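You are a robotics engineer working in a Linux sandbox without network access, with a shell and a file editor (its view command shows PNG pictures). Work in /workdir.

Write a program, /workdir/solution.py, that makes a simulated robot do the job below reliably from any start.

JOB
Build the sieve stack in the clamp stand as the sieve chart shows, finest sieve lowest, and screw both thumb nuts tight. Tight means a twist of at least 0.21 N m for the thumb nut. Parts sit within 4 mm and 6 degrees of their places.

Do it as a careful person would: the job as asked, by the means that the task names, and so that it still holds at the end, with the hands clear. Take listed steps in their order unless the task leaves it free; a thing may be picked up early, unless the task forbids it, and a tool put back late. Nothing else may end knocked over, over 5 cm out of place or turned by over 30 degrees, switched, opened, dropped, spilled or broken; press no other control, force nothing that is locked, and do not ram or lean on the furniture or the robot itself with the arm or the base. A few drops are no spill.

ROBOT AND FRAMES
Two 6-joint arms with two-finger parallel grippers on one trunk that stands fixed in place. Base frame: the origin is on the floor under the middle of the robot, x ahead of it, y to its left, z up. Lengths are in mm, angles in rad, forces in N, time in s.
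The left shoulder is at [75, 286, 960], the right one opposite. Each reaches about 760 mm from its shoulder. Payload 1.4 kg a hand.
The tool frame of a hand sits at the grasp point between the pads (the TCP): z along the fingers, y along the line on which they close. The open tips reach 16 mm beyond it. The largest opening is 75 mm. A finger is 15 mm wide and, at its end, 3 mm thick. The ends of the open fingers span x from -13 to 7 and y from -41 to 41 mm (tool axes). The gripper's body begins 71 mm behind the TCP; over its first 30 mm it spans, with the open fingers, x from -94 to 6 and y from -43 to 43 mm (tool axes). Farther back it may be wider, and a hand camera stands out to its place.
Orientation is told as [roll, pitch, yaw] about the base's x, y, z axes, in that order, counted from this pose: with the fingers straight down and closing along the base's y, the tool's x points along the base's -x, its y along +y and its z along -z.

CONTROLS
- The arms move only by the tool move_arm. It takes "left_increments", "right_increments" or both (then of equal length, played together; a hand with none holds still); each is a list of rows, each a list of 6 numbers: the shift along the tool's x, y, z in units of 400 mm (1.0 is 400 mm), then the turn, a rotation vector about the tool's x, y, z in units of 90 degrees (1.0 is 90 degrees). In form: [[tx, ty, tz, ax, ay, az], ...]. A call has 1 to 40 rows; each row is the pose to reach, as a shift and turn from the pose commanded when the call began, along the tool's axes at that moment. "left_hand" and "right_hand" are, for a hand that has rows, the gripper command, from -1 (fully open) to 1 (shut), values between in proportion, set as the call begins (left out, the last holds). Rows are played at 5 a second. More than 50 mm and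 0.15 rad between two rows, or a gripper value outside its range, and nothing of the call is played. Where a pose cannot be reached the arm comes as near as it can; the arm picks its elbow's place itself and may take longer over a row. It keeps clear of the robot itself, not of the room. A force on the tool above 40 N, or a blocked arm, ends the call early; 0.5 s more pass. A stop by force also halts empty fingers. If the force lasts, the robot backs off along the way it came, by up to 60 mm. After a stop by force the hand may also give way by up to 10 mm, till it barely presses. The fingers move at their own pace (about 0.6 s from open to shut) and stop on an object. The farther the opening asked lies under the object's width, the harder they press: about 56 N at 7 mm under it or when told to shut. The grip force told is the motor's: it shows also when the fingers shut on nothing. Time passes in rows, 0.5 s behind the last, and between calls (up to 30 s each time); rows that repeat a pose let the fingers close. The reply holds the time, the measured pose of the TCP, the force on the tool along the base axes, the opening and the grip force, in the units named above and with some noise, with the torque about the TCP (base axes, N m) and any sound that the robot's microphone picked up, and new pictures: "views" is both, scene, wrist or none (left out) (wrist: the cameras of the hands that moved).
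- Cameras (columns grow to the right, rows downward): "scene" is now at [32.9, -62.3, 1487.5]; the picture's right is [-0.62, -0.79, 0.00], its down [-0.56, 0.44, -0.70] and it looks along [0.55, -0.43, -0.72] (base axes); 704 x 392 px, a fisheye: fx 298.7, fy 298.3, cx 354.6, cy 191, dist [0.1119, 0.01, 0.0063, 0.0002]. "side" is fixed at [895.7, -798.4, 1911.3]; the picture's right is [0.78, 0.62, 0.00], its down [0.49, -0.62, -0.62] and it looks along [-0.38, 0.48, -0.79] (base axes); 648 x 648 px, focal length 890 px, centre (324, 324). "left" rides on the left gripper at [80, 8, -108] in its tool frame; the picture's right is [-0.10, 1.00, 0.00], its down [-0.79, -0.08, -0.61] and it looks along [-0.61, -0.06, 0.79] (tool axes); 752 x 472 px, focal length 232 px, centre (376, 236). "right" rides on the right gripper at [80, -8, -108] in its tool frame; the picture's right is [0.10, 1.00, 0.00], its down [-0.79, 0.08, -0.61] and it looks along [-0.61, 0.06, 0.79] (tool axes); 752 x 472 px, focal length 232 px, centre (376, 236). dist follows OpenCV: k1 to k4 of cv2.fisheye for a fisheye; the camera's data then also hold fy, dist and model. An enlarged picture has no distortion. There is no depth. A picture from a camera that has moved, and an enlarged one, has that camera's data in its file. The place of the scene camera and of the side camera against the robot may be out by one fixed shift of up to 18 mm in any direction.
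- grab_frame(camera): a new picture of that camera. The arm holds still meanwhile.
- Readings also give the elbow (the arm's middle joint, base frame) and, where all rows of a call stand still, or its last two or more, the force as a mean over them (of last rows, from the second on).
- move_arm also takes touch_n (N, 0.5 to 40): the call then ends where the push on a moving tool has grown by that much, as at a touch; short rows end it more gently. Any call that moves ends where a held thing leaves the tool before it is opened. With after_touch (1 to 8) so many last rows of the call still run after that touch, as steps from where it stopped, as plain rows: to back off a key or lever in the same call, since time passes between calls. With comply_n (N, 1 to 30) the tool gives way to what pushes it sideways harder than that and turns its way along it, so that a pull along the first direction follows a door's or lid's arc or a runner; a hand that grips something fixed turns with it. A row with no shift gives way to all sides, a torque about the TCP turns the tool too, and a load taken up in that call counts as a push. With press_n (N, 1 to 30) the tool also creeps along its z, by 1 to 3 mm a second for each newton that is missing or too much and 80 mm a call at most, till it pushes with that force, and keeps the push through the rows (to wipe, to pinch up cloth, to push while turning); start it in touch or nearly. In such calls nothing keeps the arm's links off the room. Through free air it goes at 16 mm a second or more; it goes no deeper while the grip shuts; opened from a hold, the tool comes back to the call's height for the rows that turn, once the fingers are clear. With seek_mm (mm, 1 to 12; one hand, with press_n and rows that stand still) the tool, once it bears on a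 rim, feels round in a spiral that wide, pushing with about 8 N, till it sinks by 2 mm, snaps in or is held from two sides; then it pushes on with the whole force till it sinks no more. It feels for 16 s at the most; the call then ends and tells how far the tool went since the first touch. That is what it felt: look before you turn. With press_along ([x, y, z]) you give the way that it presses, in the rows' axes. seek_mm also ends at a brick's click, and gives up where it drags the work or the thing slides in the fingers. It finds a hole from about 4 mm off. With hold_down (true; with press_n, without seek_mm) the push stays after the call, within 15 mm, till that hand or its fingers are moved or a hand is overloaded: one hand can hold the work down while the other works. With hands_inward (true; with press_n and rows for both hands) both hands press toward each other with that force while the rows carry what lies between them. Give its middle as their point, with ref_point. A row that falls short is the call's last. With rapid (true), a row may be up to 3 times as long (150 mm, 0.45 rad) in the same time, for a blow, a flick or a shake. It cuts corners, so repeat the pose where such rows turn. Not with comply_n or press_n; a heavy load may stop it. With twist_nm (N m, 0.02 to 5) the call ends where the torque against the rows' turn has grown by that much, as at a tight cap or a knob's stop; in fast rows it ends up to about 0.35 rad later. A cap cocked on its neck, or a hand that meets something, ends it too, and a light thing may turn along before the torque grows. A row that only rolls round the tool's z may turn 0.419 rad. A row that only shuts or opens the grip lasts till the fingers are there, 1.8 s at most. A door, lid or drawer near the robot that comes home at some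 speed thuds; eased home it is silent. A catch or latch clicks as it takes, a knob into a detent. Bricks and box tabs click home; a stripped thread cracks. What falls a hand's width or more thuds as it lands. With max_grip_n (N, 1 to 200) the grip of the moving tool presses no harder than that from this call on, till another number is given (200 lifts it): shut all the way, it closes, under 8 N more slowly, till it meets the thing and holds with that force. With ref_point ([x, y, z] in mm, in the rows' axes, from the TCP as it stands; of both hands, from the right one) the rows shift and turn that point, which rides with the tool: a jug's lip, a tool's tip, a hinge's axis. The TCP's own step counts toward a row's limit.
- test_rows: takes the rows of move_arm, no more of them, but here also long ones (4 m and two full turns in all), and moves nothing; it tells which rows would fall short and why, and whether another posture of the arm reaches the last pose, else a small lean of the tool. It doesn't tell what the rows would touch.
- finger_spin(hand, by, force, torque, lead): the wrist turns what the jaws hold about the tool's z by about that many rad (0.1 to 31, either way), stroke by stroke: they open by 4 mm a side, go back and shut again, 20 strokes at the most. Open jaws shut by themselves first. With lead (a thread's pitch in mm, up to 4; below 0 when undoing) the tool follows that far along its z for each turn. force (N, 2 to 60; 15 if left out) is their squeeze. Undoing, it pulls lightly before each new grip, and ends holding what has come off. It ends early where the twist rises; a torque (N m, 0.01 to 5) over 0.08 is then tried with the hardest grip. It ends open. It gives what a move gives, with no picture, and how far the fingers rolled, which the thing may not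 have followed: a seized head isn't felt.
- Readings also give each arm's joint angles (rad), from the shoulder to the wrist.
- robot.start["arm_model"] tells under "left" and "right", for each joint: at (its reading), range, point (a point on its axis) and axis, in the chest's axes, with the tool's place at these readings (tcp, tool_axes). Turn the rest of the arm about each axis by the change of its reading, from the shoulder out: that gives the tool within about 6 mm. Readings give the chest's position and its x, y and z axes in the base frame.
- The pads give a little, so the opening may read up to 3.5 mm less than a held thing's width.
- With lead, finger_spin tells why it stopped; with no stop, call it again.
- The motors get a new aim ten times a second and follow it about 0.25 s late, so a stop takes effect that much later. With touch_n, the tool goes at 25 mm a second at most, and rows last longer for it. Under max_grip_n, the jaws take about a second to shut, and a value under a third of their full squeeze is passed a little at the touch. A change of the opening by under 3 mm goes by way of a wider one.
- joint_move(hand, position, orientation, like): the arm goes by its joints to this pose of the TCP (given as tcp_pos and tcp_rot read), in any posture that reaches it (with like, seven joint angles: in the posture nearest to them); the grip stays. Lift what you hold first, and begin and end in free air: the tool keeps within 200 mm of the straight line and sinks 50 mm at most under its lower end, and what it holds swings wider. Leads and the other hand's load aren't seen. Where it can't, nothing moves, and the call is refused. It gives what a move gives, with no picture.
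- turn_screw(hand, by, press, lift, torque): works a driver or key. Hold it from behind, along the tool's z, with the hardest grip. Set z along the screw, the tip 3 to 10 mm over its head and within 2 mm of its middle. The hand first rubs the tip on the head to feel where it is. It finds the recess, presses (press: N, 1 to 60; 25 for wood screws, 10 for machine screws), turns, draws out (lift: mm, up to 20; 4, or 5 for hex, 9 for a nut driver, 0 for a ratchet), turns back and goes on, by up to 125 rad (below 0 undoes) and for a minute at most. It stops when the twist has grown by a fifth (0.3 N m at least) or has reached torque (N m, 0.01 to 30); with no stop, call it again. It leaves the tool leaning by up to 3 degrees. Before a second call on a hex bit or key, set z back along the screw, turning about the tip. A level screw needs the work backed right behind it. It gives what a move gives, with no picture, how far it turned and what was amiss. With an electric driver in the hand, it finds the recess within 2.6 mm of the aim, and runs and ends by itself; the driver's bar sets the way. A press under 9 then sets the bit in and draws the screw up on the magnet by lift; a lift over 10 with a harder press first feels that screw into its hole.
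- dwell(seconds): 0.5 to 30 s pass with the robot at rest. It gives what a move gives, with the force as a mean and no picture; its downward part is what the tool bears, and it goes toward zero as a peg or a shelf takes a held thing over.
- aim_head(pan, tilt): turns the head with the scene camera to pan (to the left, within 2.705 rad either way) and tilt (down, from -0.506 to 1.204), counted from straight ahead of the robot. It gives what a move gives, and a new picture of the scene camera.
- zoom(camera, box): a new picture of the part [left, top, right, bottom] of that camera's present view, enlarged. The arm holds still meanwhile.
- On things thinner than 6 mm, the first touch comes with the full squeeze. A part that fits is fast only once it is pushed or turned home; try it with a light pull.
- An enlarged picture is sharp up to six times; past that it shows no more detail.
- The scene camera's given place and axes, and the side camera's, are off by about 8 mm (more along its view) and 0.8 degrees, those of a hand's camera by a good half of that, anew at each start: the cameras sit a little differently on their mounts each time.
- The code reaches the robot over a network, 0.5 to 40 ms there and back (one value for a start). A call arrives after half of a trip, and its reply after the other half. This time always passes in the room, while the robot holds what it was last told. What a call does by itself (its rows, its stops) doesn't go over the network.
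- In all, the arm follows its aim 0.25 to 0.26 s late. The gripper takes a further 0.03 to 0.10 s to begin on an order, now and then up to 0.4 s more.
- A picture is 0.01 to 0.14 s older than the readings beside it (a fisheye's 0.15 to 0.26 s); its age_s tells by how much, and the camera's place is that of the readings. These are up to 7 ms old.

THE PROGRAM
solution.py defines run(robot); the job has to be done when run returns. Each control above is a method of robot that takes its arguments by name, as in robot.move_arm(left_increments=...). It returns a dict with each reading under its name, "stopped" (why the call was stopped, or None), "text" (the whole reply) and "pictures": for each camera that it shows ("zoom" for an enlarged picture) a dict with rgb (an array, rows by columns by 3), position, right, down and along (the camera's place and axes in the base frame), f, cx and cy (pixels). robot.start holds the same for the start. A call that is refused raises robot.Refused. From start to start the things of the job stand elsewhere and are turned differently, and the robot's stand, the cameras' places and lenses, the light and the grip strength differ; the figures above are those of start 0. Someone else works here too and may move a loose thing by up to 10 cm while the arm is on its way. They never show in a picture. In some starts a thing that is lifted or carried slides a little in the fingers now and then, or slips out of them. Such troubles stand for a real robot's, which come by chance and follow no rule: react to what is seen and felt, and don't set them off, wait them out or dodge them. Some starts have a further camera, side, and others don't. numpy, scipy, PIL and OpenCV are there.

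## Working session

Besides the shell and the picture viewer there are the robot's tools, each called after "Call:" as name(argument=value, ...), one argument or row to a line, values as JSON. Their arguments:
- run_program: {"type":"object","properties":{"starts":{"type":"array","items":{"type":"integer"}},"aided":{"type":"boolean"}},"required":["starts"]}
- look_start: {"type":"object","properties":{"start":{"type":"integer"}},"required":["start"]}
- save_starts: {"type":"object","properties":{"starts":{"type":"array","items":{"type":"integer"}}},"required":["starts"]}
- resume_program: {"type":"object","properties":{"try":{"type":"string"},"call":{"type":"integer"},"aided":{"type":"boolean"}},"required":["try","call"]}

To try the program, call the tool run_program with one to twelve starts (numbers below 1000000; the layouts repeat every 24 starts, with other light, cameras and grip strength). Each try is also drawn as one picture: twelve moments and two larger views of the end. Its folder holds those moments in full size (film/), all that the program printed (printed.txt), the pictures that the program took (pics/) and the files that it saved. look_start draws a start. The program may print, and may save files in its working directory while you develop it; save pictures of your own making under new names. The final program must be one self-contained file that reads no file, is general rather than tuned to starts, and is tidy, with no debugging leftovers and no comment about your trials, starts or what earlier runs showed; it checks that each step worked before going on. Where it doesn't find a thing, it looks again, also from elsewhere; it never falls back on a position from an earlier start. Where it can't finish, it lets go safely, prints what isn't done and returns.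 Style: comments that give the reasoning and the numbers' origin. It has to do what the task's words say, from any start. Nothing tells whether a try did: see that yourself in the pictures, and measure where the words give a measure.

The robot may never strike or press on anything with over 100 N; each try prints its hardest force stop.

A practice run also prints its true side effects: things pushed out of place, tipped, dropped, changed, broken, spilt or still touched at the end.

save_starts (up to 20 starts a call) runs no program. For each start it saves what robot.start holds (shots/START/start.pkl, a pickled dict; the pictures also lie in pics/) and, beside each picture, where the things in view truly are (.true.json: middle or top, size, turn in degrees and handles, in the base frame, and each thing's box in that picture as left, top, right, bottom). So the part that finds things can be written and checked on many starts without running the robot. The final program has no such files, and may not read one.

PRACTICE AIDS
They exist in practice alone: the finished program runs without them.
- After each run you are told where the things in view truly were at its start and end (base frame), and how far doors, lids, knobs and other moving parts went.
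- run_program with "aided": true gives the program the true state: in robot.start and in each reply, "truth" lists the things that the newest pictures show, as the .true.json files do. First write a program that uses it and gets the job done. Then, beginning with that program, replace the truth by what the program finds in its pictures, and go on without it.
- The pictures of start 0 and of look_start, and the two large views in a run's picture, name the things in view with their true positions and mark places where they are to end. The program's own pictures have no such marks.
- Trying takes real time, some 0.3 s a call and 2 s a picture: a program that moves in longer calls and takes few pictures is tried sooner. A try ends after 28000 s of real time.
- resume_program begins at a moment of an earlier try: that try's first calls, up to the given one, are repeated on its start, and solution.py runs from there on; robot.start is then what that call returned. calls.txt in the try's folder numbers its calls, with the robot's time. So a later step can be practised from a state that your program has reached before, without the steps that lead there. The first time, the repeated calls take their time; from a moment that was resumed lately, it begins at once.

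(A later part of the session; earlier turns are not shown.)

```bash
cd /workdir; cat src/e_arm.py src/f_plan.py
```

```text
# ---------------------------------------------------------------------------
# The arms: reach, clearance, moves and the hand's camera.
# ---------------------------------------------------------------------------

# Link lengths from robot.start["arm_model"]: the first joint's place, then the
# offset to the shoulder, upper arm, cranked forearm, wrist, hand, and the TCP
# beside the hand's axis.
ARM_BASE = np.array([60.0, 300.0, 960.0])
SHOULDER, UPPER_ARM, FOREARM, CRANK = 20.0, 264.0, np.hypot(245, 60), np.arctan2(60, 245)
WRIST, HAND, TCP_ASIDE = 73.95, 166.4, 44.0
# The joints' ranges, less 0.03 for the lead of the commands. The
# elbow stays open enough for the wrist to pass the shoulder.
LOWEST = np.array([-2.5, -1.53, CRANK, -1.536, -1.536, -2.06])
HIGHEST = np.array([2.5, 2.06, 2.9, 1.536, 1.536, 2.06])
# Friction holds each joint this far behind its command, whichever way it goes.
STICKING = np.array([0.001, 0.0055, 0.0015, 0.013, 0.009, 0.009])
STIFFNESS = np.array([400, 400, 400, 13, 13, 8.5])  # N m a rad, from how the joints yield under a known force
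WIDEST = 75.0
# Posts (x, y, top, radius) that cover the trunk's beam and the arms' feet on it.
TRUNK = np.array([(0, y, 850, 158) for y in range(-360, 361, 60)] + [(60, y, 1020, 52) for y in (-300, 300)])


def posture(base, pose):
    """The six joint angles for a pose, and how many mm more the arm could stretch.
    Toward a pose that is too far, the arm reaches with its elbow still bent by 0.2."""
    position, axes = pose
    wrist = position - HAND * axes[:, 2] - TCP_ASIDE * axes[:, 0] - base
    out = unit(flat(wrist))
    across = np.cross(Z, out)
    link = unit(axes[:, 2] - (axes[:, 2] @ across) * across)
    x, z = (wrist - WRIST * link) @ out - SHOULDER, (wrist - WRIST * link)[2]
    bend = np.arccos(np.clip((x * x + z * z - UPPER_ARM ** 2 - FOREARM ** 2) / (2 * UPPER_ARM * FOREARM), -1, 0.98))
    lift = np.arctan2(x, z) - np.arctan2(FOREARM * np.sin(bend), UPPER_ARM + FOREARM * np.cos(bend))
    unrolled = np.cross(across, link)
    joints = [bearing(out), lift, bend + CRANK, wrap(np.arctan2(link @ out, link[2]) - lift - bend - CRANK),
              np.arcsin(np.clip(axes[:, 2] @ across, -1, 1)),
              np.arctan2(np.cross(unrolled, axes[:, 0]) @ axes[:, 2], unrolled @ axes[:, 0])]
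    return np.array(joints), UPPER_ARM + FOREARM - np.hypot(x, z)


def links(base, joints):
    """For six joint angles: the places of the elbow and of both wrist joints, and the hand's pose."""
    swing, lift, elbow, pitch, sideways, roll = joints
    out, across = ahead(swing), ahead(swing + 90 * DEG)
    ways = np.array([np.sin(a) * out + np.cos(a) * Z for a in (lift, lift + elbow - CRANK, lift + elbow + pitch)])
    places = base + SHOULDER * out + np.cumsum(ways * [[UPPER_ARM], [FOREARM], [WRIST]], 0)
    unrolled, along = np.cross(across, ways[2]), np.cos(sideways) * ways[2] + np.sin(sideways) * across
    axes = turn(along * roll) @ np.c_[unrolled, np.cross(along, unrolled), along]
    return places, (places[2] + axes @ (TCP_ASIDE, 0, HAND), axes)


def reach_margin(base, pose):
    """How far a pose lies inside the arm's range, in 0.01 rad. A nearly stretched arm
    is unsteady, so a mm of stretch counts for less, and a folded elbow for more."""
    joints, stretch = posture(base, pose)
    return min(0.7 * stretch, *100 * np.delete(joints - LOWEST, 2), *(100, 100, 250, 100, 100, 100) * (HIGHEST - joints))


@functools.cache
def hand_balls(side, gap):
    """Balls (x, y, z, radius) in the tool frame that cover the hand; the camera comes first."""
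    balls = [(92, 9 * side, -122, 15)] + [(x, side * x / 10, -126, 8) for x in range(0, 80, 12)]
    balls += [(x, y, -86, 15) for x in (-79, -55, -33, -9) for y in (-28, 0, 28)]
    balls += [(-TCP_ASIDE, 0, -130, 42)]
    backs, depths, thicknesses = np.array(FINGER[4:0:-1]).T
    for z in range(-65, 17, 9):
        back, thick = np.interp(z, depths, backs), np.interp(z, depths, thicknesses)
        balls += [(x, s * (gap / 2 + y), z, 0.5) for x in np.linspace(back, 7, int(2.7 - back / 10))
                  for y in (0, thick) for s in (-1, 1)]
    return np.array(balls)


def motor_balls(joints):
    """Balls in the tool frame that cover the motor on the back of
    the wrist, which is 56 mm square and ends 100 mm from its axis."""
    centres = np.array(list(itertools.product((-45, -65, -85), (-14, 14), (-14, 14))))
    centres = centres @ turn(-X * joints[4]) @ turn(Z * joints[5]) - (TCP_ASIDE, 0, HAND)
    return np.c_[centres, np.full(len(centres), 18)]


def posts_of(parts):
    """Upright cylinders (x, y, top, radius) that cover these parts."""
    return np.array([(*(p.pose[0] + p.pose[1] @ (x, y, top)), radius)
                     for p in parts for x, y, radius, top in p.shape.posts]).reshape(-1, 4)


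def between(a, b, step=20.0, angle=0.1):
    """Evenly spaced poses after a, up to b."""
    rotation = turn_vector(b[1] @ a[1].T)
    n = int(max(norm(b[0] - a[0]) / step, norm(rotation) / angle)) + 1
    return [(a[0] + (b[0] - a[0]) * k / n, turn(rotation * k / n) @ a[1]) for k in range(1, n + 1)]


def moved(pose, shift):
    return pose[0] + shift, pose[1]


def heading(axes):
    """The yaw of a hand."""
    return bearing(np.cross(axes[:, 1], Z))


class Arm:
    """One arm with its hand and camera. Poses are in the frame in which the parts were
    found; the readings differ from it by offset and skew, which the camera keeps up to date."""

    def __init__(self, robot, name):
        self.robot, self.name = robot, name
        self.side = 1 if name == "left" else -1
        self.base = ARM_BASE * (1, self.side, 1)
        self.offset, self.skew = np.zeros(3), LEVEL
        self.sag = np.zeros(6)  # how far weight holds each joint off its command
        self.mount, self.calibrated = (np.zeros(3), LEVEL), False
        self.held = self.hold = None  # the part in the hand, and its pose in the tool frame
        self.taken_at = None  # where that part stood, and the offset and skew there
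        self.tilts_tried = []  # on the part that is to be fitted next
        self.free_height = 0.0  # the hand must rise to this before it may go anywhere else
        self.read(robot.start)
        self.aim = self.reading
        self.camera = View.of(robot.start["pictures"][name], inverse(self.reading))

    def read(self, reply):
        self.reading = (np.array(reply[self.name + "_tcp_pos"], float),
                        Rotation.from_euler("xyz", reply[self.name + "_tcp_rot"]).as_matrix() @ FINGERS_DOWN)
        self.gap = reply[self.name + "_finger_gap"]
        self.torque = reply[self.name + "_wrist_torque"][2]

    @property
    def pose(self):
        return self.reading[0] - self.offset, self.skew @ self.reading[1]

    def as_read(self, pose):
        return pose[0] + self.offset, self.skew.T @ pose[1]

    def joints(self, pose):
        return np.clip(posture(self.base, self.as_read(pose))[0], LOWEST, HIGHEST)

    def reach(self, poses):
        return min(reach_margin(self.base, self.as_read(pose)) for pose in poses)

    def carrying(self, pose):
        """The hand's pose that holds the load at this one."""
        return compose(pose, inverse(self.hold))

    def leaning(self, pose):
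        """The axes with which the load can be held at this pose. The arm is unsteady in the last 18 mm of
        its stretch, so there the load leans back by up to 4 degrees, which each rim and rod still takes."""
        for angle in np.arange(5) * DEG:
            axes = pose[1] @ turn(-angle * Y)
            if posture(self.base, self.as_read(self.carrying((pose[0], axes))))[1] > 18:
                break
        return axes

    def clearances(self, poses, gap, posts, bench, load=None):
        """For each pose, how far the arm and its load (shape, hold) stay from the posts
        and the trunk, and the camera, which hangs under a tilted hand, from the bench."""
        posts = np.r_[posts, TRUNK - (*self.offset, 0)]
        balls = hand_balls(self.side, round(gap))
        if load:
            rim = [(*compose(load[1], (x * X + y * Y + radius * ahead(a), LEVEL))[0], 2)
                   for x, y, radius, _ in load[0].posts for a in np.arange(0, 2 * np.pi, 8 / radius)]
            balls = np.r_[balls, rim]
        found = []
        for pose in poses:
            joints = self.joints(pose)
            hand = np.r_[balls, motor_balls(joints)]
            elbow, *wrist = links(self.base - self.offset, joints)[0]
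            at = np.r_[pose[0] + hand[:, :3] @ pose[1].T, wrist, np.linspace(wrist[0], elbow, 5)[1:3]]
            radii = np.r_[hand[:, 3], [52] * 4]  # wrist and forearm are up to 90 mm thick
            aside = norm(at[:, None, :2] - posts[:, :2]) - posts[:, 3]
            over = at[:, None, 2] - posts[:, 2]
            apart = np.where((aside > 0) & (over > 0), np.hypot(aside, over), np.maximum(aside, over))
            found.append((apart - radii[:, None]).min(initial=at[0, 2] - radii[0] - bench))
        return np.array(found)

    def play(self, aims, opening=None, **options):
        """Command these poses, one a row."""
        if opening is not None:
            options[self.name + "_hand"] = 1 - 2 * opening / WIDEST
        aims = [aim for a, b in itertools.pairwise([self.aim, *aims]) for aim in between(a, b, 48, 0.145)]
        for first in range(0, len(aims), 40):
            steps = [compose(inverse(self.aim), aim) for aim in aims[first:first + 40]]
            options[self.name + "_increments"] = [np.r_[shift / 400, turn_vector(axes) / (90 * DEG)].tolist()
                                                  for shift, axes in steps]
            reply = self.robot.move_arm(**options)
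            # After a stop the robot takes the pose that it got to as its command, and swings back to it.
            cut_short = reply["stopped"] or any("out of reach" in key for key in reply)
            self.read(self.robot.dwell(seconds=1) if cut_short else reply)
            self.aim = self.reading if cut_short else aims[first + len(steps) - 1]
            if "left the tool" in (reply["stopped"] or ""):
                self.held = None
                raise Slipped(f"the {self.name} hand has lost its hold")
            if reply["stopped"]:
                raise Trouble(f"the {self.name} arm was stopped ({reply['stopped']})")

    def move(self, *poses, step=12.0):
        """Go through these poses in straight lines, step mm a row. Left alone, friction and weight would
        put the hand up to 10 mm off, so each joint's command leads by what they take from it."""
        path = [self.pose]
        for pose in poses:
            path += between(path[-1], pose, step)
        joints = np.array([self.joints(pose) for pose in path])
        commands = joints[1:] + self.sag + STICKING * np.tanh(np.diff(joints, axis=0) / 0.0015)
        aims = [links(self.base, command)[1] for command in commands]
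        self.play(aims + aims[-1:])
        # The sag is learnt in small steps, so that a hand that meets something does not come to press on it.
        behind = np.clip(joints[-1] - self.joints(self.pose), -0.006, 0.006)
        self.sag = np.clip(self.sag + 0.4 * behind, -0.025, 0.025)
        if norm(self.pose[0] - poses[-1][0]) > 25:
            raise Trouble(f"the {self.name} arm falls short")

    def pressing(self, aim, force):
        """The command that makes a hand which is held at aim press straight down with this force."""
        joints = posture(self.base, aim)[0]
        levers = np.array([(links(self.base, joints + 1e-3 * one)[1][0] - aim[0])[2] for one in np.eye(6)])
        return links(self.base, np.clip(joints - force * levers / STIFFNESS, LOWEST, HIGHEST))[1]

    def set_opening(self, opening, force=200):
        self.play([self.aim], opening, max_grip_n=force)

    def holding(self):
        """Whether something still keeps the fingers from the opening that they were told."""
        if self.held and abs(self.gap - GRIPS[self.held.shape].holding) < 2.5:
            self.held = None
        return self.held is not None

    def settle(self, goal, aside=1.0, up=2.0, tries=4):
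        """Bring the hand within these distances of goal; each move scatters by about 0.6 mm."""
        for _ in range(tries):
            lack = goal[0] - self.pose[0]
            if norm(lack[:2]) < aside and abs(lack[2]) < up and norm(turn_vector(goal[1] @ self.pose[1].T)) < 1.2 * DEG:
                break
            self.move(goal)

    def rise(self):
        self.settle(moved(self.pose, max(0, self.free_height - self.pose[0][2]) * Z), 5, 6, 2)

    def lower(self, goal):
        """Sink to goal in steps of 6 mm. Where the hand stays 6 mm
        behind, it presses with about 4 N; it then eases off and stops."""
        for pose in between(moved(goal, (self.pose[0] - goal[0]) * Z), goal, 6):
            self.move(pose)
            if (self.pose[0] - pose[0])[2] > 6:
                return self.move(self.pose)

    def route(self, goal, posts, bench):
        """Poses that lead to goal: straight if that is free, else drawn back or lifted on the way."""
        start = self.pose
        load = self.held and (self.held.shape, self.hold)

        high = max(start[0][2], goal[0][2])
        middle = between(start, goal, norm(goal[0] - start[0]) * 0.6 + 1e-6, 9)[0]
        routes = [[goal], [moved(start, (high - start[0][2]) * Z), moved(goal, (high - goal[0][2]) * Z), goal]]
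        for back, up, home in itertools.product((0, 50, 100, 150, 200, -50), (0, 40, 80), (self.base, -1e4 * X)):
            a, b, c = (moved(pose, up * Z + back * unit(flat(home - pose[0]))) for pose in (start, middle, goal))
            routes += [[b, goal], [a, goal], [c, goal], [a, c, goal]]
        # 25 mm of room are wanted, less only near an end that has less itself.
        at_ends = self.clearances([start, goal], self.gap, posts, bench, load)
        best, most = None, -np.inf
        for route in routes:
            poses = [p for a, b in itertools.pairwise([start, *route]) for p in between(a, b, 15)]
            if self.reach(poses) > min(3, self.reach([start, goal]) - 1):
                room = self.clearances(poses, self.gap, posts, bench, load)
                distances = norm(np.array([[position - start[0], position - goal[0]] for position, _ in poses]))
                spare = (room - (at_ends - 3 + 0.15 * distances).min(1, initial=25)).min()
                if spare > most and room.min() > min(6, at_ends.min() - 4):
                    best, most = route, spare
                if most > 0:
                    break
        if best is None or self.reach([goal]) < 0:
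            raise Trouble(f"the {self.name} arm has no free way")
        return best

    def outline(self, shape, pose):
        """Points on the edges that a shape would show to the camera."""
        return pose[0] + shape.edges(pose, self.camera_pose()[0])[0] @ pose[1].T

    def view(self, points, margin):
        """An enlarged picture that shows these points, as far as the camera can, with margin mm around them."""
        to_camera = compose(self.mount, inverse(self.pose))
        points = to_camera[0] + points @ to_camera[1].T
        points = points[self.camera.shows(self.camera.pixels(points))]
        if not len(points):
            raise Trouble(f"the {self.name} hand's camera looks past its work")
        pixels = self.camera.pixels(points)
        size = np.array(self.camera.rgb.shape[1::-1])
        border = margin * self.camera.f / ((points - self.camera.eye) @ self.camera.axes[:, 2:])
        low, high = np.maximum((pixels - border).min(0), 0), np.minimum((pixels + border).max(0), size)
        half = size / 2 * np.clip(((high - low) / size).max(), 1 / 6, 0.98)
        middle = np.clip((low + high) / 2, half + 1, size - half - 1)
        box = np.r_[middle - half, middle + half].round().astype(int).tolist()
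        picture = self.robot.zoom(camera=self.name, box=box)["pictures"]["zoom"]
        view = View.of(picture)
        # The picture's own camera pose is the freshest reading of the arm.
        self.reading = compose((view.eye, view.axes), inverse((self.camera.eye, self.camera.axes)))
        view.eye, view.axes = self.camera_pose()
        return view

    def camera_pose(self):
        return compose(compose(self.pose, inverse(self.mount)), (self.camera.eye, self.camera.axes))

    def calibrate_camera(self):
        """The camera sits up to 15 mm from where it is told; the open fingertips show where.
        Where they do not stand out, the hand is turned to put something else behind them."""
        self.set_opening(WIDEST)
        best = 0.6
        for yaw in (0, -30, 60, -90):
            if yaw:
                self.move((self.pose[0], turn(Z * yaw * DEG * self.side) @ self.pose[1]))
            tips = self.pose[0] + np.array([(7, 45, 16), (-18, -45, -12)]) @ self.pose[1].T
            fit = locate(self.view(tips, 20), FINGERTIPS, self.pose, 20, 0.5 * DEG, 0.5 * DEG)
            if fit.support > best:
                self.mount = compose(self.mount, compose(inverse(self.pose), fit.pose))
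                best, self.calibrated = fit.support, True
            if best > 0.75:
                break
        if not self.calibrated:
            raise Trouble(f"the {self.name} hand's camera does not make out its fingertips")

    def in_the_way(self):
        """What rides with the hand and hides things from its camera."""
        load = [(self.held.shape, compose(self.pose, self.hold))] if self.held else []
        return [(gripper(self.gap), self.pose)] + load

    def correct(self, seen, true):
        """Take it that a thing seen at one pose truly has the other: the hand is off by as much."""
        position, axes = compose(compose(true, inverse(seen)), self.pose)
        self.offset, self.skew = self.reading[0] - position, axes @ self.reading[1].T


# ---------------------------------------------------------------------------
# Planning: which arm takes a part, and how the hand is turned at both ends.
# ---------------------------------------------------------------------------

# For each shape: the opening that leaves it free, the one that holds it, and the
# fingertips' height on it. A sieve is held from inside by spreading the fingers:
# around it they would not pass between the rods.
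Grip = namedtuple("Grip", "free holding height")
GRIPS = {SIEVE: Grip(15, 42, 8.5), LID: Grip(48, 0, 10.5), BAR: Grip(48, 0, 2.5),
         SLEEVE: Grip(44, 0, 3.5), NUT: Grip(50, 0, 3.5)}

# The top of the stand is in reach of a tilted hand only, but beyond 52 degrees
# the camera under the hand would meet the bench.
BENCH_TILTS = np.arange(32, 53, 2) * DEG
LEVEL_TILTS = np.arange(76, 93, 2) * DEG
HOVER = 45.0  # this far over a part the fingertips clear it, wherever it truly is
RETREAT = 80.0  # this far back the fingertips are clear of the stand and the bar
LIFT_OUT = 27.0  # takes the fingertips 5 mm over the rim of the sieve that they were in
AMPLE = 14.0  # more ease than this gains nothing
# A level hand's camera looks upward, and sees enough of the stand to find it only from
# below the bar's seat. It then keeps it in sight in these short stages (back, up).
LEVEL_WAY = (80, -25), (70, -10), (60, 27), (35, 50)


def grip_on(shape, tilt):
    """The hand's pose in the frame of a part that it holds, heading along the part's x.
    The fingertips' lowest corners lie on the part's axis, so the pads bear along its height."""
    axes = hand_axes(0, tilt)
    corner = axes @ (7, 0, 16)
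    position = GRIPS[shape].height * Z - corner
    if shape is SIEVE:
        position[0] = -1.0  # the fingers' edges then meet the rim evenly, ahead and behind
    elif tilt > BENCH_TILTS[-1]:
        position[0] = -22.0  # keeps the bar's near end out of the gripper's body
    return position, axes


def standing(position, yaw):
    return position, turn(Z * yaw)


def together(eases):
    """The ease of a whole: a little under that of its tightest spot, so that the others count too."""
    return AMPLE - norm(AMPLE - np.minimum(eases, AMPLE))


class Carry:
    """A way to move a part: ease is the room, in mm, that its tightest spot leaves."""

    def __init__(self, ease, arm, tilt, pick_yaw, place_yaw):
        self.ease, self.arm, self.tilt, self.pick_yaw, self.place_yaw = ease, arm, tilt, pick_yaw, place_yaw


class End:
    """One end of a carry: the part's position, the hand's possible headings (any, if None), the stations (back, up)
    about it that the hand must reach, the posts around it, and the way in, where that is not the hand's heading."""

    def __init__(self, position, yaws, stations, posts, way_in=None):
        self.position, self.yaws, self.stations, self.posts, self.way_in = position, yaws, stations, posts, way_in

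    def best_yaw(self, arm, shape, tilt, bench):
        """(ease, yaw) of the best heading. 33 mm of stretch and 9 mm of clearance
        are ample, and then the heading straight out from the shoulder wins."""
        straight = bearing(self.position - arm.base)
        options = []
        for yaw in straight + np.arange(-70, 71, 7) * DEG if self.yaws is None else self.yaws:
            hand = compose(standing(self.position, yaw), grip_on(shape, tilt))
            way_in = ahead(yaw if self.way_in is None else self.way_in)
            poses = [moved(hand, up * Z - back * way_in) for back, up in self.stations]
            if self.way_in is not None:
                # Turned sideways, the hand tilts some degrees otherwise than now, and each costs 5 mm of stretch.
                poses.append((poses[0][0], hand_axes(yaw, tilt - 3 * DEG)))
            reach = arm.reach(poses)
            room = arm.clearances(poses, max(GRIPS[shape][:2]) - 6, self.posts, bench).min() if reach > -10 else 0
            options.append((together([0.7 * (reach - 3), 1.6 * room]) - 2 * abs(wrap(yaw - straight)), yaw))
        return max(options)


def plan_carry(arms, shape, pick, place, bench, tilts=BENCH_TILTS):
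    """The easiest way from one end to the other. The part stays level, so the tilt is the same at both."""
    carries = []
    for arm, tilt in itertools.product(arms, tilts):
        eases, yaws = zip(*(end.best_yaw(arm, shape, tilt, bench) for end in (pick, place)))
        # Between equals, a moderate tilt, the nearer arm and a way that has not yet failed are preferred.
        ease = (together(eases) - 0.2 * abs(tilt - tilts[3]) / DEG
                + 0.005 * arm.side * (pick.position - place.position)[1]
                - 1.5 * sum(abs(tilt - tried) < 3 * DEG for tried in arm.tilts_tried))
        carries.append(Carry(ease, arm, tilt, *yaws))
    return max(carries, key=lambda carry: carry.ease)
```

```bash
cd /workdir; cat src/g_job.py
```

```text
# ---------------------------------------------------------------------------
# Building the stack.
# ---------------------------------------------------------------------------

# Each part's seat in the stand's frame, in the chart's order.
SEATS = ([(name, (PLATE_TOP + level * PITCH) * Z) for level, name in enumerate(BANDS)]
         + [("lid", LID_SEAT * Z), ("bar", BAR_SEAT * Z)]
         + [(name, x * X + z * Z) for name, z in (("sleeve", SLEEVE_SEAT), ("nut", THREAD_START))
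            for x in (-ROD_X, ROD_X)])

# How far over its seat a part is still engaged with what is under it.
ENGAGED = {SIEVE: SPIGOT, LID: SPIGOT, BAR: ROD_TOP - BAR_SEAT, SLEEVE: ROD_TOP - SLEEVE_SEAT,
           NUT: ROD_TOP - THREAD_START}
PLAY = 0.8  # about this far a fitted part can slide on the one under it


class Job:
    """What is known of the bench, and the steps that fit the parts."""

    def __init__(self, robot):
        self.robot = robot
        self.arms = [Arm(robot, "left"), Arm(robot, "right")]
        self.working = None  # the arm that is not parked
        self.bench = None
        self.stand = None  # its shape grows with each part that is fitted
        self.at_stand = {}  # each arm's offset and skew when it last saw the stand
        self.to_fit = list(SEATS)
        self.fitted = []  # the parts on their seats, with poses in the stand's frame
        self.riders = []  # those of them that count to the stand's shape
        self.loose = []
        self.last_left = None  # a part where it was last brought, in the stand's frame
        self.empty = []  # a place where a hand has just looked for a part in vain
        self.spots = []  # where sieves have stood: places that surely are bench

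    # -- getting about --

    def posts(self, without=None):
        return posts_of([p for p in [self.stand, *self.loose] if p and p is not without])

    def facing(self):
        """The heading that goes in between the rods."""
        return wrap(bearing(self.stand.pose[1][:, 1]), np.pi)

    def travel(self, arm, goal):
        if self.working not in (None, arm):
            self.park(self.working)
        self.working, arm.free_height = arm, 0
        arm.move(*arm.route(goal, self.posts(), self.bench or 0), step=25)

    def park(self, arm):
        """Beside the shoulder, out of the head camera's view and of the other arm's way."""
        pose = np.array([170, 450 * arm.side, 1000]) - arm.offset, hand_axes(54 * DEG * arm.side, 0)
        self.travel(arm, pose)
        self.working = None

    def park_all(self):
        for arm in self.arms:
            self.park(arm)

    def back_out(self):
        """After a step has failed: lift the hand free, and put its load back where it was taken."""
        arm = self.working
        if arm:
            arm.rise()
            if arm.holding():
                pose, arm.offset, arm.skew = arm.taken_at
                self.set_down(arm, pose)

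    # -- looking --

    def head_tiles(self, pan):
        """Enlarged pictures of the bench; 130 px of the fisheye are about 350 mm there."""
        picture = self.robot.aim_head(pan=pan, tilt=0.95)["pictures"]["scene"]
        tiles = []
        for x, y in itertools.product((380, 600), (300, 40, -220, -480)):
            middle = np.clip(fisheye_pixel(picture, np.array([x, y, BENCH_HEIGHTS.mean()])), 66,
                             np.array(picture["rgb"].shape[1::-1]) - 66)
            box = np.r_[middle - 65, middle + 65].astype(int).tolist()
            tiles.append(View.of(self.robot.zoom(camera="scene", box=box)["pictures"]["zoom"]))
        return tiles

    def survey(self):
        """Find the stand and all parts that are not yet fitted, and let each hand find the stand."""
        self.park_all()
        for pan in (-0.12, 0.15, -0.4):
            tiles = self.head_tiles(pan)
            self.bench = self.bench if self.stand else bench_height(tiles)
            for seen in find_parts(tiles, self.bench, ["stand"], []):
                # With its x always to the left, each seat stays the same from look to look.
                self.stand = Part("stand", STAND, standing(seen.pose[0], bearing(seen.pose[1][:, 0]) % np.pi))
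            if self.stand:
                break
        else:
            raise Trouble("the stand is not to be seen")
        self.assemble()
        empty, self.empty = self.empty, []
        self.loose = find_parts(tiles, self.bench, [name for name, _ in self.to_fit], [self.stand, *empty])
        self.spots = self.spots or [p.pose[0] for p in self.loose if p.shape is SIEVE]
        for arm in self.arms:
            if not arm.calibrated:
                arm.calibrate_camera()
            self.meet_stand(arm)
            if self.last_left and not any(map(self.on_stand, self.loose)):
                self.look_where_left(arm)
            if self.missing():
                self.look_from_hand(arm)

    def missing(self):
        return list((Counter(name for name, _ in self.to_fit) - Counter(p.name for p in self.loose)).elements())

    def assemble(self, without=None):
        self.riders = [part for part in self.fitted if part is not without]
        self.stand.shape = STAND
        for part in self.riders:
            self.stand.shape = self.stand.shape.joined(part.shape, part.pose[0], PLAY)

    def meet_stand(self, arm):
        """A look at the whole stand, from so far that no error of the arm matters."""
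        arm.offset, arm.skew = np.zeros(3), LEVEL
        poses = [(self.stand.pose[0] - 150 * ahead(yaw) + 150 * Z, hand_axes(yaw, 50 * DEG))
                 for yaw in self.facing() - arm.side * np.array([0, 20, 40]) * DEG]
        self.travel(arm, max(poses, key=lambda pose: min(arm.reach([pose]), 15)))
        self.sight_stand(arm, 45, angle=9 * DEG)
        self.sight_stand(arm, 10, angle=3 * DEG)

    def look_where_left(self, arm):
        """The part that was brought last may be on the stand. If there
        then is one too many of its kind, the least clear one was a mistake."""
        part = Part(self.last_left.name, self.last_left.shape, compose(self.stand.pose, self.last_left.pose))
        if self.sight_on_stand(arm, part):
            surplus = part.name not in self.missing()
            self.loose.append(part)
            if surplus:
                self.loose.remove(min((p for p in self.loose if p.name == part.name), key=lambda p: p.support))

    def look_from_hand(self, arm):
        """Look for the missing parts from beside the stand, past what may hide them from the head."""
        beside = self.stand.pose[0] + 150 * arm.side * Y
        self.travel(arm, (beside - 130 * X + 160 * Z, hand_axes(0, 10 * DEG)))
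        self.sight_stand(arm, 30)
        tiles = [arm.view(beside + [(x, y, 0)], 90) for x, y in itertools.product((-100, 80), (-110, 110))]
        self.loose += find_parts(tiles, self.bench, self.missing(), [self.stand, *self.loose])

    def hiding(self, arm, part):
        """What may hide a part from the hand's camera."""
        return arm.in_the_way() + [(p.shape, p.pose) for p in [self.stand, *self.loose]
                                   if p is not part and norm(flat(p.pose[0] - part.pose[0])) < 150]

    def sight_part(self, arm, part, reach, find=locate_widening):
        """Look at a loose part and bring the hand's pose and the part's into agreement. On the bench it
        stands level, so any lean is the hand's; on the stand it may sit cocked by up to 7 degrees."""
        view = arm.view(arm.outline(part.shape, part.pose), reach + 3)
        cocked = self.on_stand(part) and part.shape is not BAR
        fit = find(view, part.shape, part.pose, reach, (7 if cocked else 2.5) * DEG,
                   (1 + reach / 8) * DEG * (part.shape is BAR), self.hiding(arm, part))
        if fit.support < chance_support(part.shape):
            self.empty = [Part("nothing", Shape([], 1.0), part.pose)] if reach > 12 else []
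            raise Trouble(f"the {part.name} is not where it was seen before")
        # The height and up to 12 mm sideways are the arm's error; more means that the part lies elsewhere.
        shift = flat(fit.pose[0] - part.pose[0])
        part.pose = standing(part.pose[0] + shift - at_most(shift, 12), bearing(fit.pose[1][:, 0]))
        arm.correct((fit.pose[0], part.pose[1]) if self.on_stand(part) else fit.pose, part.pose)

    def sight_stand(self, arm, reach, seat=None, angle=1.5 * DEG):
        """Look at the stand, all of it or the level of one seat. Corrects the hand's
        pose by the stand, notes where its parts have slid to, and returns the picture."""
        stand = self.stand
        points = arm.outline(stand.shape, stand.pose)
        if seat:
            points = points[np.abs(points[:, 2] - seat[0][2] + 10) < 55]
        if arm.held:
            points = np.r_[points, arm.outline(arm.held.shape, compose(arm.pose, arm.hold))]
        others, bands = self.hiding(arm, stand), [part.name for part in self.riders if part.shape is SIEVE]
        for _ in range(2):  # in the first picture the hand may still have been swinging
            view = arm.view(points, reach)
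            fit = locate_widening(view, stand.shape, stand.pose, reach, angle, angle, others)
            if levels := levels_off(view, fit.pose, bands):
                fit = locate(view, stand.shape, compose(fit.pose, (levels * PITCH * Z, LEVEL)), 6, angle, angle, others)
            # A stack's lettering and many rims lend chance some more support.
            if fit.support > chance_support(STAND) + 0.04 * len(bands[:3]):
                break
        else:
            raise Trouble(f"the {arm.name} hand's camera does not find the stand")
        arm.correct(fit.pose, stand.pose)
        view.eye, view.axes = arm.camera_pose()
        self.at_stand[arm] = arm.offset, arm.skew
        if fit.support > SURE:
            for number, part in enumerate(self.riders, len(STAND.bodies)):
                stand.shape.places[number] += fit.slides[number]
                part.pose = moved(part.pose, fit.slides[number])
        return view

    def sight_load(self, arm, reach, view=None):
        """See how the part lies in the fingers; it may have slid since the last look."""
        part, guess = arm.held, compose(arm.pose, arm.hold)
        if not arm.holding():
            raise Trouble(f"the {part.name} is not in the fingers, which read {arm.gap:.0f} mm")
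        # Size tells distance, and only a close-up gives the size of a small part well enough.
        if not view or part.shape in (SLEEVE, NUT):
            view = arm.view(arm.outline(part.shape, guess), reach + 6)
        fit = locate_widening(view, part.shape, guess, reach, reach * DEG, reach / 3 * DEG * (part.shape is BAR),
                              [(gripper(arm.gap), arm.pose), (self.stand.shape, self.stand.pose)])
        if fit.support < chance_support(part.shape):
            raise Trouble(f"the {part.name} does not lie in the fingers as it was taken")
        if part.shape is SLEEVE:
            # Black between black fingers, it hardly shows its size. Its middle keeps the distance that it had.
            seen, known = (pose[0] + 8 * pose[1][:, 2] - view.eye for pose in (fit.pose, guess))
            fit.pose = moved(fit.pose, norm(known) * unit(seen) - seen)
        arm.hold = compose(inverse(arm.pose), fit.pose)

    def sight_fit(self, arm, seat):
        """How far the held part is from its seat: the bar at the worse of its holes, all else at its axis."""
        holes = np.outer((-ROD_X, ROD_X) if arm.held.shape is BAR else 0, X)
        self.sight_load(arm, 3, self.sight_stand(arm, 7, seat))
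        position, axes = compose(arm.pose, arm.hold)
        misses = position - seat[0] + holes @ (axes - seat[1]).T
        return max(flat(misses), key=norm) + misses[:, 2].max() * Z

    def sight_on_stand(self, arm, part):
        """Whether a part that was left on the stand is there, or surely seen to have stuck
        on its way down. It is given the pose in which it is seen."""
        tilt, yaw = (3 * DEG, 3 * DEG) if part.shape is BAR else (7 * DEG, 0)
        view = self.sight_stand(arm, 12, part.pose)
        for up in np.arange(0, ENGAGED[part.shape], 10):
            fit = locate(view, part.shape, moved(part.pose, up * Z), 6, tilt, yaw, self.hiding(arm, part))
            if fit.support > (SURE if up else chance_support(part.shape)):
                part.pose, part.support = fit.pose, fit.support
                return True
        return False

    # -- carrying --

    def pick(self, carry, part):
        arm, grip = carry.arm, GRIPS[part.shape]
        arm.tilts_tried.append(carry.tilt)
        part.pose = standing(part.pose[0], carry.pick_yaw)
        # A level hand comes in along the bar, from beyond its end, and sees it from below.
        approach = -1.8 * ahead(carry.pick_yaw) if carry.tilt in LEVEL_TILTS else Z

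        def before(distance):
            return moved(compose(part.pose, grip_on(part.shape, carry.tilt)), distance * approach)

        def glance():
            # So near, the hand may hide and shade the part; the look before is then good to 2 mm.
            with contextlib.suppress(Trouble):
                self.sight_part(arm, part, 5, locate)

        arm.set_opening(grip.free)
        self.travel(arm, before(HOVER + 10))
        arm.free_height = before(0)[0][2] + HOVER + 10
        if self.on_stand(part):
            self.sight_stand(arm, 20)
        self.sight_part(arm, part, 8 if self.on_stand(part) else 25)
        arm.settle(before(28), 1.5, 4)
        self.sight_part(arm, part, 7)
        arm.move(before(14), before(0))
        glance()
        arm.settle(before(0), 1.2, 1.2)
        if norm(before(0)[0] - arm.pose[0]) > 5:
            raise Trouble(f"the {arm.name} hand does not get to the {part.name}")
        glance()
        self.loose.remove(part)
        arm.held, arm.hold = part, compose(inverse(arm.pose), part.pose)
        arm.taken_at = part.pose, arm.offset, arm.skew
        # A soft first touch lets the part right itself between the pads without a jolt.
        arm.set_opening(grip.holding, 10)
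        arm.play([arm.aim], max_grip_n=200)
        arm.rise()
        self.sight_load(arm, 6)

    def set_down(self, arm, pose):
        """Stand the load at this pose and lift the hand clear of it. That goes
        by feel, except for the bar on the lid's knob, where it must balance."""
        goal = arm.carrying(pose)
        self.travel(arm, moved(goal, HOVER * Z))
        arm.free_height = goal[0][2] + HOVER + 10
        if arm.held.shape is BAR and self.on_stand(arm.held):
            self.lower_onto(arm, pose, 0)
        else:
            arm.lower(moved(goal, -20 * Z))
        self.release(arm, pose)
        arm.rise()

    def release(self, arm, pose):
        part, arm.held = arm.held, None
        part.pose = pose
        self.loose.append(part)
        self.note_left(part, pose)
        arm.set_opening(GRIPS[part.shape].free)

    def note_left(self, part, pose):
        at = compose(inverse(self.stand.pose), pose)
        self.last_left = Part(part.name, part.shape, at) if at[0][2] > PLATE_TOP / 2 else None

    def bring_over(self, arm, seat, engaged):
        """Hold the part level and 4 mm clear over its seat. The joints' play moves
        it by a mm or so at each step, so the demand eases from look to look."""
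        self.sight_fit(arm, seat)
        for tolerance in np.linspace(0.8, 1.6, 8) * (1 if arm.held.shape is NUT else 1.4):
            arm.settle(arm.carrying(moved(seat, (engaged + 4) * Z)), 0.8, 2)
            if norm(self.sight_fit(arm, seat)[:2]) < tolerance:
                return
        raise Trouble(f"the {arm.held.name} does not come to rest over its seat")

    def lower_onto(self, arm, seat, engaged):
        """Lower the part till it is surely guided and can drop the last bit by itself; pressed home it
        would shift the stack or rock the bar. What the camera judges least well is distance: a round part
        looks a mm too near, the bar nearly as much too far, and one that catches is tried nearer and farther."""
        shape = arm.held.shape
        bias, step = {BAR: (0.7, 1.2), NUT: (-1, -1.2)}.get(shape, (-1, -1.7))
        # The bar can still catch on the shoulders under the threads, 14 mm over its seat.
        guided = 12 if shape is BAR and engaged else max(2.5, 0.55 * engaged)
        for farther in bias + step * np.array([0, 1, -1, 2]):
            aim = moved(seat, farther * ahead(heading(arm.pose[1])))
            self.bring_over(arm, aim, engaged)
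            arm.free_height = arm.pose[0][2] + 8
            arm.lower(arm.carrying(moved(aim, engaged / 10 * Z)))
            miss = self.sight_fit(arm, aim)
            if not self.fitted and miss[2] > 2:
                # Unlike a sieve, the stand's ring does not shift to meet the pan, which is slid in on its chamfer.
                arm.move(arm.carrying(moved(aim, -at_most(miss, 5))))
                arm.move(arm.pose)
                miss = self.sight_fit(arm, aim)
            if miss[2] < guided and norm(miss[:2]) < 6:
                return
            arm.rise()
        raise Trouble(f"the {arm.held.name} stops {norm(miss):.0f} mm from its seat")

    def set_on_stand(self, carry, position, engaged):
        arm, part = carry.arm, carry.arm.held
        arm.offset, arm.skew = self.at_stand[arm]
        seat, level = standing(position, carry.place_yaw), carry.tilt in LEVEL_TILTS
        if not level:
            seat = position, arm.leaning(moved(seat, (engaged + 4) * Z))

        def over(height, back=0):
            return arm.carrying(moved(seat, height * Z - back * ahead(self.facing())))

        (back, height), *stages = LEVEL_WAY if level else [(70, engaged + 22)]
        self.travel(arm, over(height, back))
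        self.sight_load(arm, 5, self.sight_stand(arm, 20, angle=2 * DEG))
        for back, height in stages:
            arm.settle(over(height, back), 4, 4)
            self.sight_stand(arm, 10)
        arm.settle(over(engaged + 13, back), 6, 4)
        arm.move(over(engaged + 12))
        arm.free_height = over(engaged + 12)[0][2]
        self.note_left(part, seat)
        try:
            self.lower_onto(arm, seat, engaged)
            self.release(arm, seat)
        finally:
            self.withdraw(arm, part.shape, level)

    def withdraw(self, arm, shape, level):
        """Leave the stand straight backward, which is free even if the stand has been pushed.
        A level hand, which lies along the rods' line, leaves over their tips as it came."""
        if arm.holding() or level:
            arm.rise()
        elif shape is SIEVE:
            # Tilting on by 4 degrees wins back the reach that rising costs.
            arm.settle((arm.pose[0] + LIFT_OUT * Z, arm.pose[1] @ turn(-4 * DEG * Y)), 4, 4)
        back = -RETREAT * ahead(self.facing() if level else heading(arm.pose[1]))
        arm.move(moved(arm.pose, 6 * Z), moved(arm.pose, 6 * Z + back))
        arm.free_height = 0

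    # -- choosing the way --

    def fit_next(self):
        name, at = self.to_fit[0]
        position = compose(self.stand.pose, (at, LEVEL))[0]
        if SHAPES[name] in (SIEVE, LID) and self.fitted:
            # The play in the sieve below is used to bring the stack back to the stand's axis.
            aside = flat(self.stand.pose[1] @ self.fitted[-1].pose[0])
            position = position + aside - at_most(aside, PLAY)
        candidates = [p for p in self.loose if p.name == name]
        if not candidates:
            raise Trouble(f"the {name} is not to be seen")
        # One that is left on the stand must be put right before another of its kind comes.
        candidates = [p for p in candidates if self.on_stand(p)] or candidates
        part = candidates[0]
        if not self.sits(part, position):
            carry, part = (self.carry_for_bar if name == "bar" else self.carry_for)(candidates, position)
            self.pick(carry, part)
            self.set_on_stand(carry, position, ENGAGED[part.shape])
            if not (self.sight_on_stand(carry.arm, part) and self.sits(part, position)):
                raise Trouble(f"the {name} does not sit on its seat")
        self.loose.remove(part)
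        seen = compose(inverse(self.stand.pose), part.pose)[0]
        self.fitted.append(Part(name, part.shape, (at + at_most(flat(seen - at), 2.5), LEVEL)))
        self.last_left = None
        self.to_fit.pop(0)
        for arm in self.arms:
            arm.tilts_tried.clear()
        self.assemble()

    def sits(self, part, position):
        """A part that has missed its rim or rod stands at least 3 mm too high, leans
        by 6 degrees or lies over 10 mm aside; a bar may also lie across the rods' line."""
        miss = part.pose[0] - position
        across = part.shape is BAR and abs(part.pose[1][:, 0] @ self.stand.pose[1][:, 1]) > 0.1
        return abs(miss[2]) < 2.2 and norm(miss) < 7 and lean(part.pose[1]) < 5 * DEG and not across

    def on_stand(self, part):
        return part.pose[0][2] > self.bench + PLATE_TOP / 2

    def end_at(self, part, position=None):
        """Where a part is taken, or another position for it. The hand's camera
        is not on the rods there, so they are given 8 mm more room."""
        along, posts = bearing(part.pose[1][:, 0]), self.posts(part)
        if not self.on_stand(part):
            posts[posts[:, 3] < 5, 3] += 8
        return End(part.pose[0] if position is None else position,
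                   (along, along + np.pi) if part.shape is BAR else None, ((0, 0), (0, 28), (0, HOVER + 10)), posts)

    def carry_for(self, candidates, position):
        """The easiest carry to a seat, and its part. Where no arm reaches both, the
        part is first stood on a free spot from which the other arm can take it."""
        shape = candidates[0].shape
        yaws = self.facing() + np.arange(-24, 25, 4) * DEG if shape in (SIEVE, LID) else None
        posts, high = self.posts(), ENGAGED[shape] + 13
        under = (norm(posts[:, :2] - position[:2]) < posts[:, 3] + 30) & (posts[:, 3] > 5)
        seat = End(position, yaws, ((0, -2), (0, high), (RETREAT, high)), posts[~under])
        direct, part = max(((plan_carry(self.arms, shape, self.end_at(p), seat, self.bench), p) for p in candidates),
                           key=lambda option: option[0].ease)
        relays = []
        for spot in self.spots if direct.ease < 4 else ():
            if all(norm(spot - p.pose[0]) > 80 for p in [self.stand, *self.loose]):
                stop = self.end_at(part, spot)
                legs = [plan_carry(self.arms, shape, *ends, self.bench)
                        for ends in ((self.end_at(part), stop), (stop, seat))]
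                relays.append((together([leg.ease for leg in legs]), spot, legs))
        ease, spot, legs = max(relays, key=lambda relay: relay[0], default=(-np.inf, None, None))
        if ease < direct.ease + 2:
            return direct, part
        self.pick(legs[0], part)
        self.set_down(legs[0].arm, standing(spot, legs[0].place_yaw))
        return legs[1], part

    def carry_for_bar(self, candidates, position):
        """Only a nearly level hand can hold the bar along the rods' line over their tips, and
        such a hand cannot reach down to the bench. So the bar is first laid on the lid's knob,
        across the rods' line. Returns the carry from there onto the rods."""
        bar, = candidates
        posts, facing = self.posts(bar), self.facing()
        stations = (0, ENGAGED[BAR] + 15), (0, 10), (RETREAT, 10)

        def onto_rods(*yaws):
            rods = End(position, (facing - 90 * DEG, facing + 90 * DEG), stations[:2] + LEVEL_WAY[:1], posts, facing)
            return plan_carry(self.arms, BAR, End(position, yaws, stations, posts), rods, self.bench, LEVEL_TILTS)

        def onto_knob(yaw):
            return plan_carry(self.arms, BAR, self.end_at(bar), End(position, [yaw], stations[1:], posts), self.bench)

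        if self.on_stand(bar):
            return onto_rods(*self.end_at(bar).yaws), bar
        lay, thread = max(((onto_knob(yaw), onto_rods(yaw)) for yaw in facing + np.arange(-40, 41, 10) * DEG),
                          key=lambda pair: together([carry.ease for carry in pair]))
        self.pick(lay, bar)
        self.set_on_stand(lay, position, 0)
        return thread, bar
```

```bash
cd /workdir; cat src/h_nuts.py src/i_run.py
```

```text
# ---------------------------------------------------------------------------
# Screwing the nuts down.
# ---------------------------------------------------------------------------

THREAD_PITCH = 1.25  # M8
NUT_TILT = 74 * DEG  # gives the longest swings, 100 to 130 degrees
NUT_OPENING = 46.0  # 9 mm of room on each side of the head while the hand swings back
PACE = 0.1  # rad a row at any joint; faster, the soft wrist strays from the arc by several mm
# Twists in N m. A nut rubs on its sleeve with up to 0.21 before it is home.
RUBBING = 0.15  # from here on the stand may turn along on the bench
TIGHT = 0.26  # the 0.21 that is asked for, and twice the reading's noise on top
HOME = TIGHT + 0.21  # tight even if the rubbing does not count
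# The stand is so light that a hand on a nut rocks, drags and turns it. So the hand also presses it
# onto the bench: with 8 N while the nut runs free, and then harder each time that the stand gives way.
LIGHT_PIN, FIRM_PINS = 8, (15, 18, 21, 24, 24)


class Swing:
    """No hand can stand upright over a rod, so a nut is taken from the side and turned
    by swinging the whole hand about it, stroke by stroke, clockwise as seen from above."""

    def __init__(self, job, nut):
        self.job, self.nut = job, nut
        # The arm on the nut's own side is the steadier one, which is worth 20 degrees of swing.
        self.arm = max(job.arms, key=lambda arm: len(self.free_arc(arm)) + 4 * (arm.side * nut.pose[0][0] > 0))
        self.yaws = self.plan()
        self.aims = []  # the command for each of the yaws
        self.at_start = self.at_rehearsal = None  # the arm's offset and skew where a stroke begins
        self.friction = 0.0  # the twist that the joints' friction alone shows
        self.twist = 0.0  # the highest that the nut has been given

    def place(self):
        return compose(self.job.stand.pose, self.nut.pose)

    def grip(self, yaw, back=0):
        """The head's middle lies 10 mm up, and 3 mm beyond the TCP it is well within the pads."""
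        return self.place()[0] + 10 * Z - (3 + back) * ahead(yaw), hand_axes(yaw, NUT_TILT)

    def free_arc(self, arm):
        """The longest run of headings, 5 degrees apart, at which this hand has room and reach. Bent
        sideways by over 72 degrees the wrist nears the pose in which two of its joints line up."""
        posts = self.job.posts()
        posts = posts[norm(posts[:, :2] - self.place()[0][:2]) > 6]
        yaws = self.job.facing() + np.arange(100, -101, -5) * DEG
        poses = [self.grip(yaw) for yaw in yaws]
        free = arm.clearances(poses, NUT_OPENING, posts, self.job.bench) > 9
        free &= [arm.reach([pose]) > 12 and abs(arm.joints(pose)[4]) < 72 * DEG for pose in poses]
        runs = np.split(np.arange(len(yaws)), np.flatnonzero(np.diff(free)) + 1)
        return max((yaws[run[free[run]]] for run in runs), key=len)

    def plan(self):
        """The heading at which the hand turns round, and six along the stroke. The
        wrist's play is taken up in the first 8 degrees, before the fingers shut."""
        arc = self.free_arc(self.arm)
        if len(arc) < 8:
            raise Trouble("no hand has room to swing about the nut")
        return np.r_[arc[0], np.linspace(arc[0] - 8 * DEG, arc[-1], 6)]

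    def look(self, reach=10):
        """Correct the hand's pose by the stand and the nut, and return the nut's height over its sleeve."""
        view = self.job.sight_stand(self.arm, reach, self.place(), 2.5 * DEG)
        nut = Part("nut", NUT, self.place())
        fit = locate(view, NUT, nut.pose, 2.5, 0.5 * DEG, 0, self.job.hiding(self.arm, nut))
        if fit.support < chance_support(NUT):
            raise Trouble("the nut is not to be seen on its rod")
        shift = fit.pose[0] - nut.pose[0]
        self.arm.correct(moved(nut.pose, flat(shift) / 2), nut.pose)
        self.nut.pose = moved(self.nut.pose, shift * Z)
        return self.nut.pose[0][2] - NUT_SEAT

    def lack(self, yaw):
        return self.grip(yaw)[0] - self.arm.pose[0]

    def strayed(self, offset, skew):
        """How far the stand has shifted and turned since the arm had this offset and skew."""
        return norm(flat(self.arm.offset - offset)), abs(turn_vector(self.arm.skew @ skew.T)[2])

    def arc(self, aims, angle):
        """Commands that lead through these, so spaced that no joint turns by much more than angle from
        one to the next. Toward the arc's ends the wrist's joints turn up to three times as far as the hand."""
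        fine = aims[:1] + [pose for a, b in itertools.pairwise(aims) for pose in between(a, b, 1, 0.4 * DEG)]
        joints = [posture(self.arm.base, aim)[0] for aim in fine]
        gone = np.cumsum(np.abs(np.diff(joints, axis=0)).max(1))
        return [fine[1 + i] for i in np.searchsorted(gone, np.linspace(0, gone[-1], int(gone[-1] / angle) + 2)[1:])]

    def pinning(self, aim, pin):
        """Commands that let the push grow by 4 N a row."""
        return [self.arm.pressing(aim, force) for force in np.linspace(0, pin, round(pin / 4) + 1)]

    def sweep(self, aims, **options):
        self.arm.play(aims + aims[-1:], **options)

    def feel_round_to(self, goal):
        """Swing the open hand by sight. Over 35 degrees the arm's error changes
        by 4 mm at the most, so the fingers stay clear even if one look fails."""
        here = heading(self.arm.pose[1])
        for yaw in np.linspace(here, goal, int(abs(goal - here) / (35 * DEG)) + 2)[1:]:
            with contextlib.suppress(Trouble):
                self.look()
            self.arm.move(self.grip(yaw))

    def __enter__(self):
        """Put the open fingers around the nut, at the middle of the arc."""
        job, arm = self.job, self.arm
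        arm.set_opening(NUT_OPENING)
        job.travel(arm, self.grip(self.yaws[3], 70))
        job.assemble(without=self.nut)
        job.sight_stand(arm, 25)
        arm.settle(self.grip(self.yaws[3], 35), 2, 3)
        self.look(8)
        arm.settle(self.grip(self.yaws[3]), 2, 3)
        return self

    def __exit__(self, *_):
        """Draw the fingers back along their own heading, however the stand may have turned."""
        arm = self.arm
        arm.set_opening(NUT_OPENING)
        self.feel_round_to(self.yaws[3])
        arm.move(moved(arm.pose, -85 * ahead(heading(arm.reading[1]))))
        self.job.assemble()

    def rehearse(self):
        """A light push tips the stand, so the swing is first made with open
        fingers, to learn the commands that keep them centred on the nut."""
        arm = self.arm
        self.look()
        self.yaws = self.plan()
        self.feel_round_to(self.yaws[0])
        self.aims, torques = [arm.aim], []
        for yaw in self.yaws[1:]:
            arm.move(self.grip(yaw))
            torques.append(arm.torque)
            self.look()
            self.aims.append(moved(arm.aim, self.lack(yaw)))
            if yaw == self.yaws[1]:
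                self.at_start = self.at_rehearsal = arm.offset, arm.skew
        self.friction = np.mean(torques)

    def swing_back(self):
        """Go to where a stroke begins. Returns the nut's height."""
        arm = self.arm
        for _ in range(5):
            way = [aim for aim in self.aims[:0:-1] if heading(aim[1]) > heading(arm.aim[1])]
            self.sweep(self.arc([arm.aim, *way, self.aims[0]], PACE) + self.arc(self.aims[:2], PACE))
            arm.offset, arm.skew = self.at_start
            height = self.look()
            self.at_start = arm.offset, arm.skew
            # Of the first 2 mm, half is the arm's scatter. More means that the stand has moved.
            lack = self.lack(self.yaws[1])
            self.aims = [moved(aim, lack - at_most(lack, 2) / 2) for aim in self.aims]
            shifted, turned = self.strayed(*self.at_rehearsal)
            if shifted > 12 or turned > 6 * DEG:  # that uses up the arc's spare reach and room
                self.rehearse()
            elif norm(flat(lack)) < 2.5:
                return height
        raise Trouble("the fingers do not come to rest around the nut")

    def shut(self, force):
        self.arm.set_opening(0, force)
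        if not 23 < self.arm.gap < 30:
            raise Trouble(f"the fingers read {self.arm.gap:.0f} mm on a head of 28 mm")

    def stroke(self):
        """Turn the free-running nut in one go. If that ends early, the next look tells how things stand."""
        self.shut(20)
        swing = [self.arm.pressing(aim, LIGHT_PIN) for aim in self.arc(self.aims[1:], PACE)]
        on, off = (self.pinning(self.aims[end], LIGHT_PIN) for end in (1, -1))
        with contextlib.suppress(Trouble):
            self.sweep(on + swing + off[::-1], twist_nm=TIGHT)
        self.arm.set_opening(NUT_OPENING)

    def run_down(self):
        """Turn the nut till it is a stroke or so short of its sleeve."""
        advance = THREAD_PITCH * np.ptp(self.yaws[1:]) / (2 * np.pi)
        for _ in range(2 * int((THREAD_START - NUT_SEAT) / advance)):
            height = self.swing_back()
            if height < advance + 0.2:
                return
            self.stroke()
        raise Trouble(f"the nut stays {height:.1f} mm over its sleeve")

    def stand_stays(self):
        """Whether the stand is seen to be within 4 degrees of where it was when the stroke began."""
        try:
            self.job.sight_stand(self.arm, 15, self.place(), 3.5 * DEG)
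        except Trouble:
            return False
        return self.strayed(*self.at_start)[1] < 4 * DEG

    def firm_stroke(self, pin):
        """Turn with a hard grip, and read the twist every 10 degrees, so that the stand cannot be turned by
        much more; every 5 once it rises, as it then gains 0.05 N m a degree. Returns whether the stand stayed."""
        arm, stays = self.arm, True
        aim, aims = self.aims[1], self.arc(self.aims[1:], 5 * DEG)
        self.shut(55)
        self.sweep(self.pinning(aim, pin))
        while aims and stays and self.twist < HOME:
            aim = aims.pop(0)
            if aims and self.twist < TIGHT:
                aim = aims.pop(0)
            self.sweep([arm.pressing(aim, pin)])
            self.twist = max(self.twist, arm.torque - self.friction)
            stays = not RUBBING < self.twist < HOME or self.stand_stays()
        self.sweep(self.pinning(aim, pin)[::-1])
        arm.set_opening(NUT_OPENING)
        return stays

    def tighten(self):
        pins = list(FIRM_PINS)
        # Four turns take up far more than any slack in the stack; by then the fingers only slide.
        for _ in range(int(8 * np.pi / np.ptp(self.yaws[1:]))):
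            self.swing_back()
            if not self.firm_stroke(pins[0]):
                pins.pop(0)
                self.rehearse()
            if self.twist > HOME or not pins:
                break
        if self.twist < TIGHT:
            raise Trouble(f"the twist on the nut rises to {self.twist:.2f} N m only")
        print(f"A nut is tight at {self.twist:.2f} N m.")


def screw(job, which, *stages):
    """Take a nut, the right (0) or the left (1), through these stages."""
    with Swing(job, [part for part in job.fitted if part.shape is NUT][which]) as swing:
        swing.rehearse()
        for stage in stages:
            stage(swing)


# ---------------------------------------------------------------------------
# The whole job.
# ---------------------------------------------------------------------------

TRIES = 8


def steps_of(job):
    """The steps as (what they do, how). The bar rocks on the lid's knob, so neither nut
    gets tight before both are down; and the work on a nut may shift the stand a little."""
    return [("find the parts", job.survey),
            *((f"fit the {name}", job.fit_next) for name, _ in SEATS),
            ("run the right nut down", lambda: screw(job, 0, Swing.run_down)),
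            ("find the stand again", job.survey),
            ("screw the left nut tight", lambda: screw(job, 1, Swing.run_down, Swing.tighten)),
            ("find the stand again", job.survey),
            ("screw the right nut tight", lambda: screw(job, 0, Swing.tighten)),
            ("look the finished stack over", job.survey)]


def attempt(job, what, step):
    """Do a step. After a failure the hand is emptied and all is looked for anew."""
    for failures in range(TRIES):
        try:
            if failures:
                job.back_out()
                job.survey()
            step()
            return True
        except (Trouble, job.robot.Refused) as trouble:
            print(f"Could not {what}: {trouble}.")
    return False


def clear_hands(job):
    """Put down whatever is held and park the arms."""
    for step in (job.back_out, job.park_all):
        try:
            step()
        except (Trouble, job.robot.Refused) as trouble:
            print(f"Could not clear the hands: {trouble}.")


def run(robot):
    job = Job(robot)
    steps = steps_of(job)
    while steps and attempt(job, *steps[0]):
        steps.pop(0)
    clear_hands(job)
    if steps:
        print("Not done: " + ", ".join(what for what, _ in steps) + ".")
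    else:
        print("The stack is built and both nuts are tight.")
```

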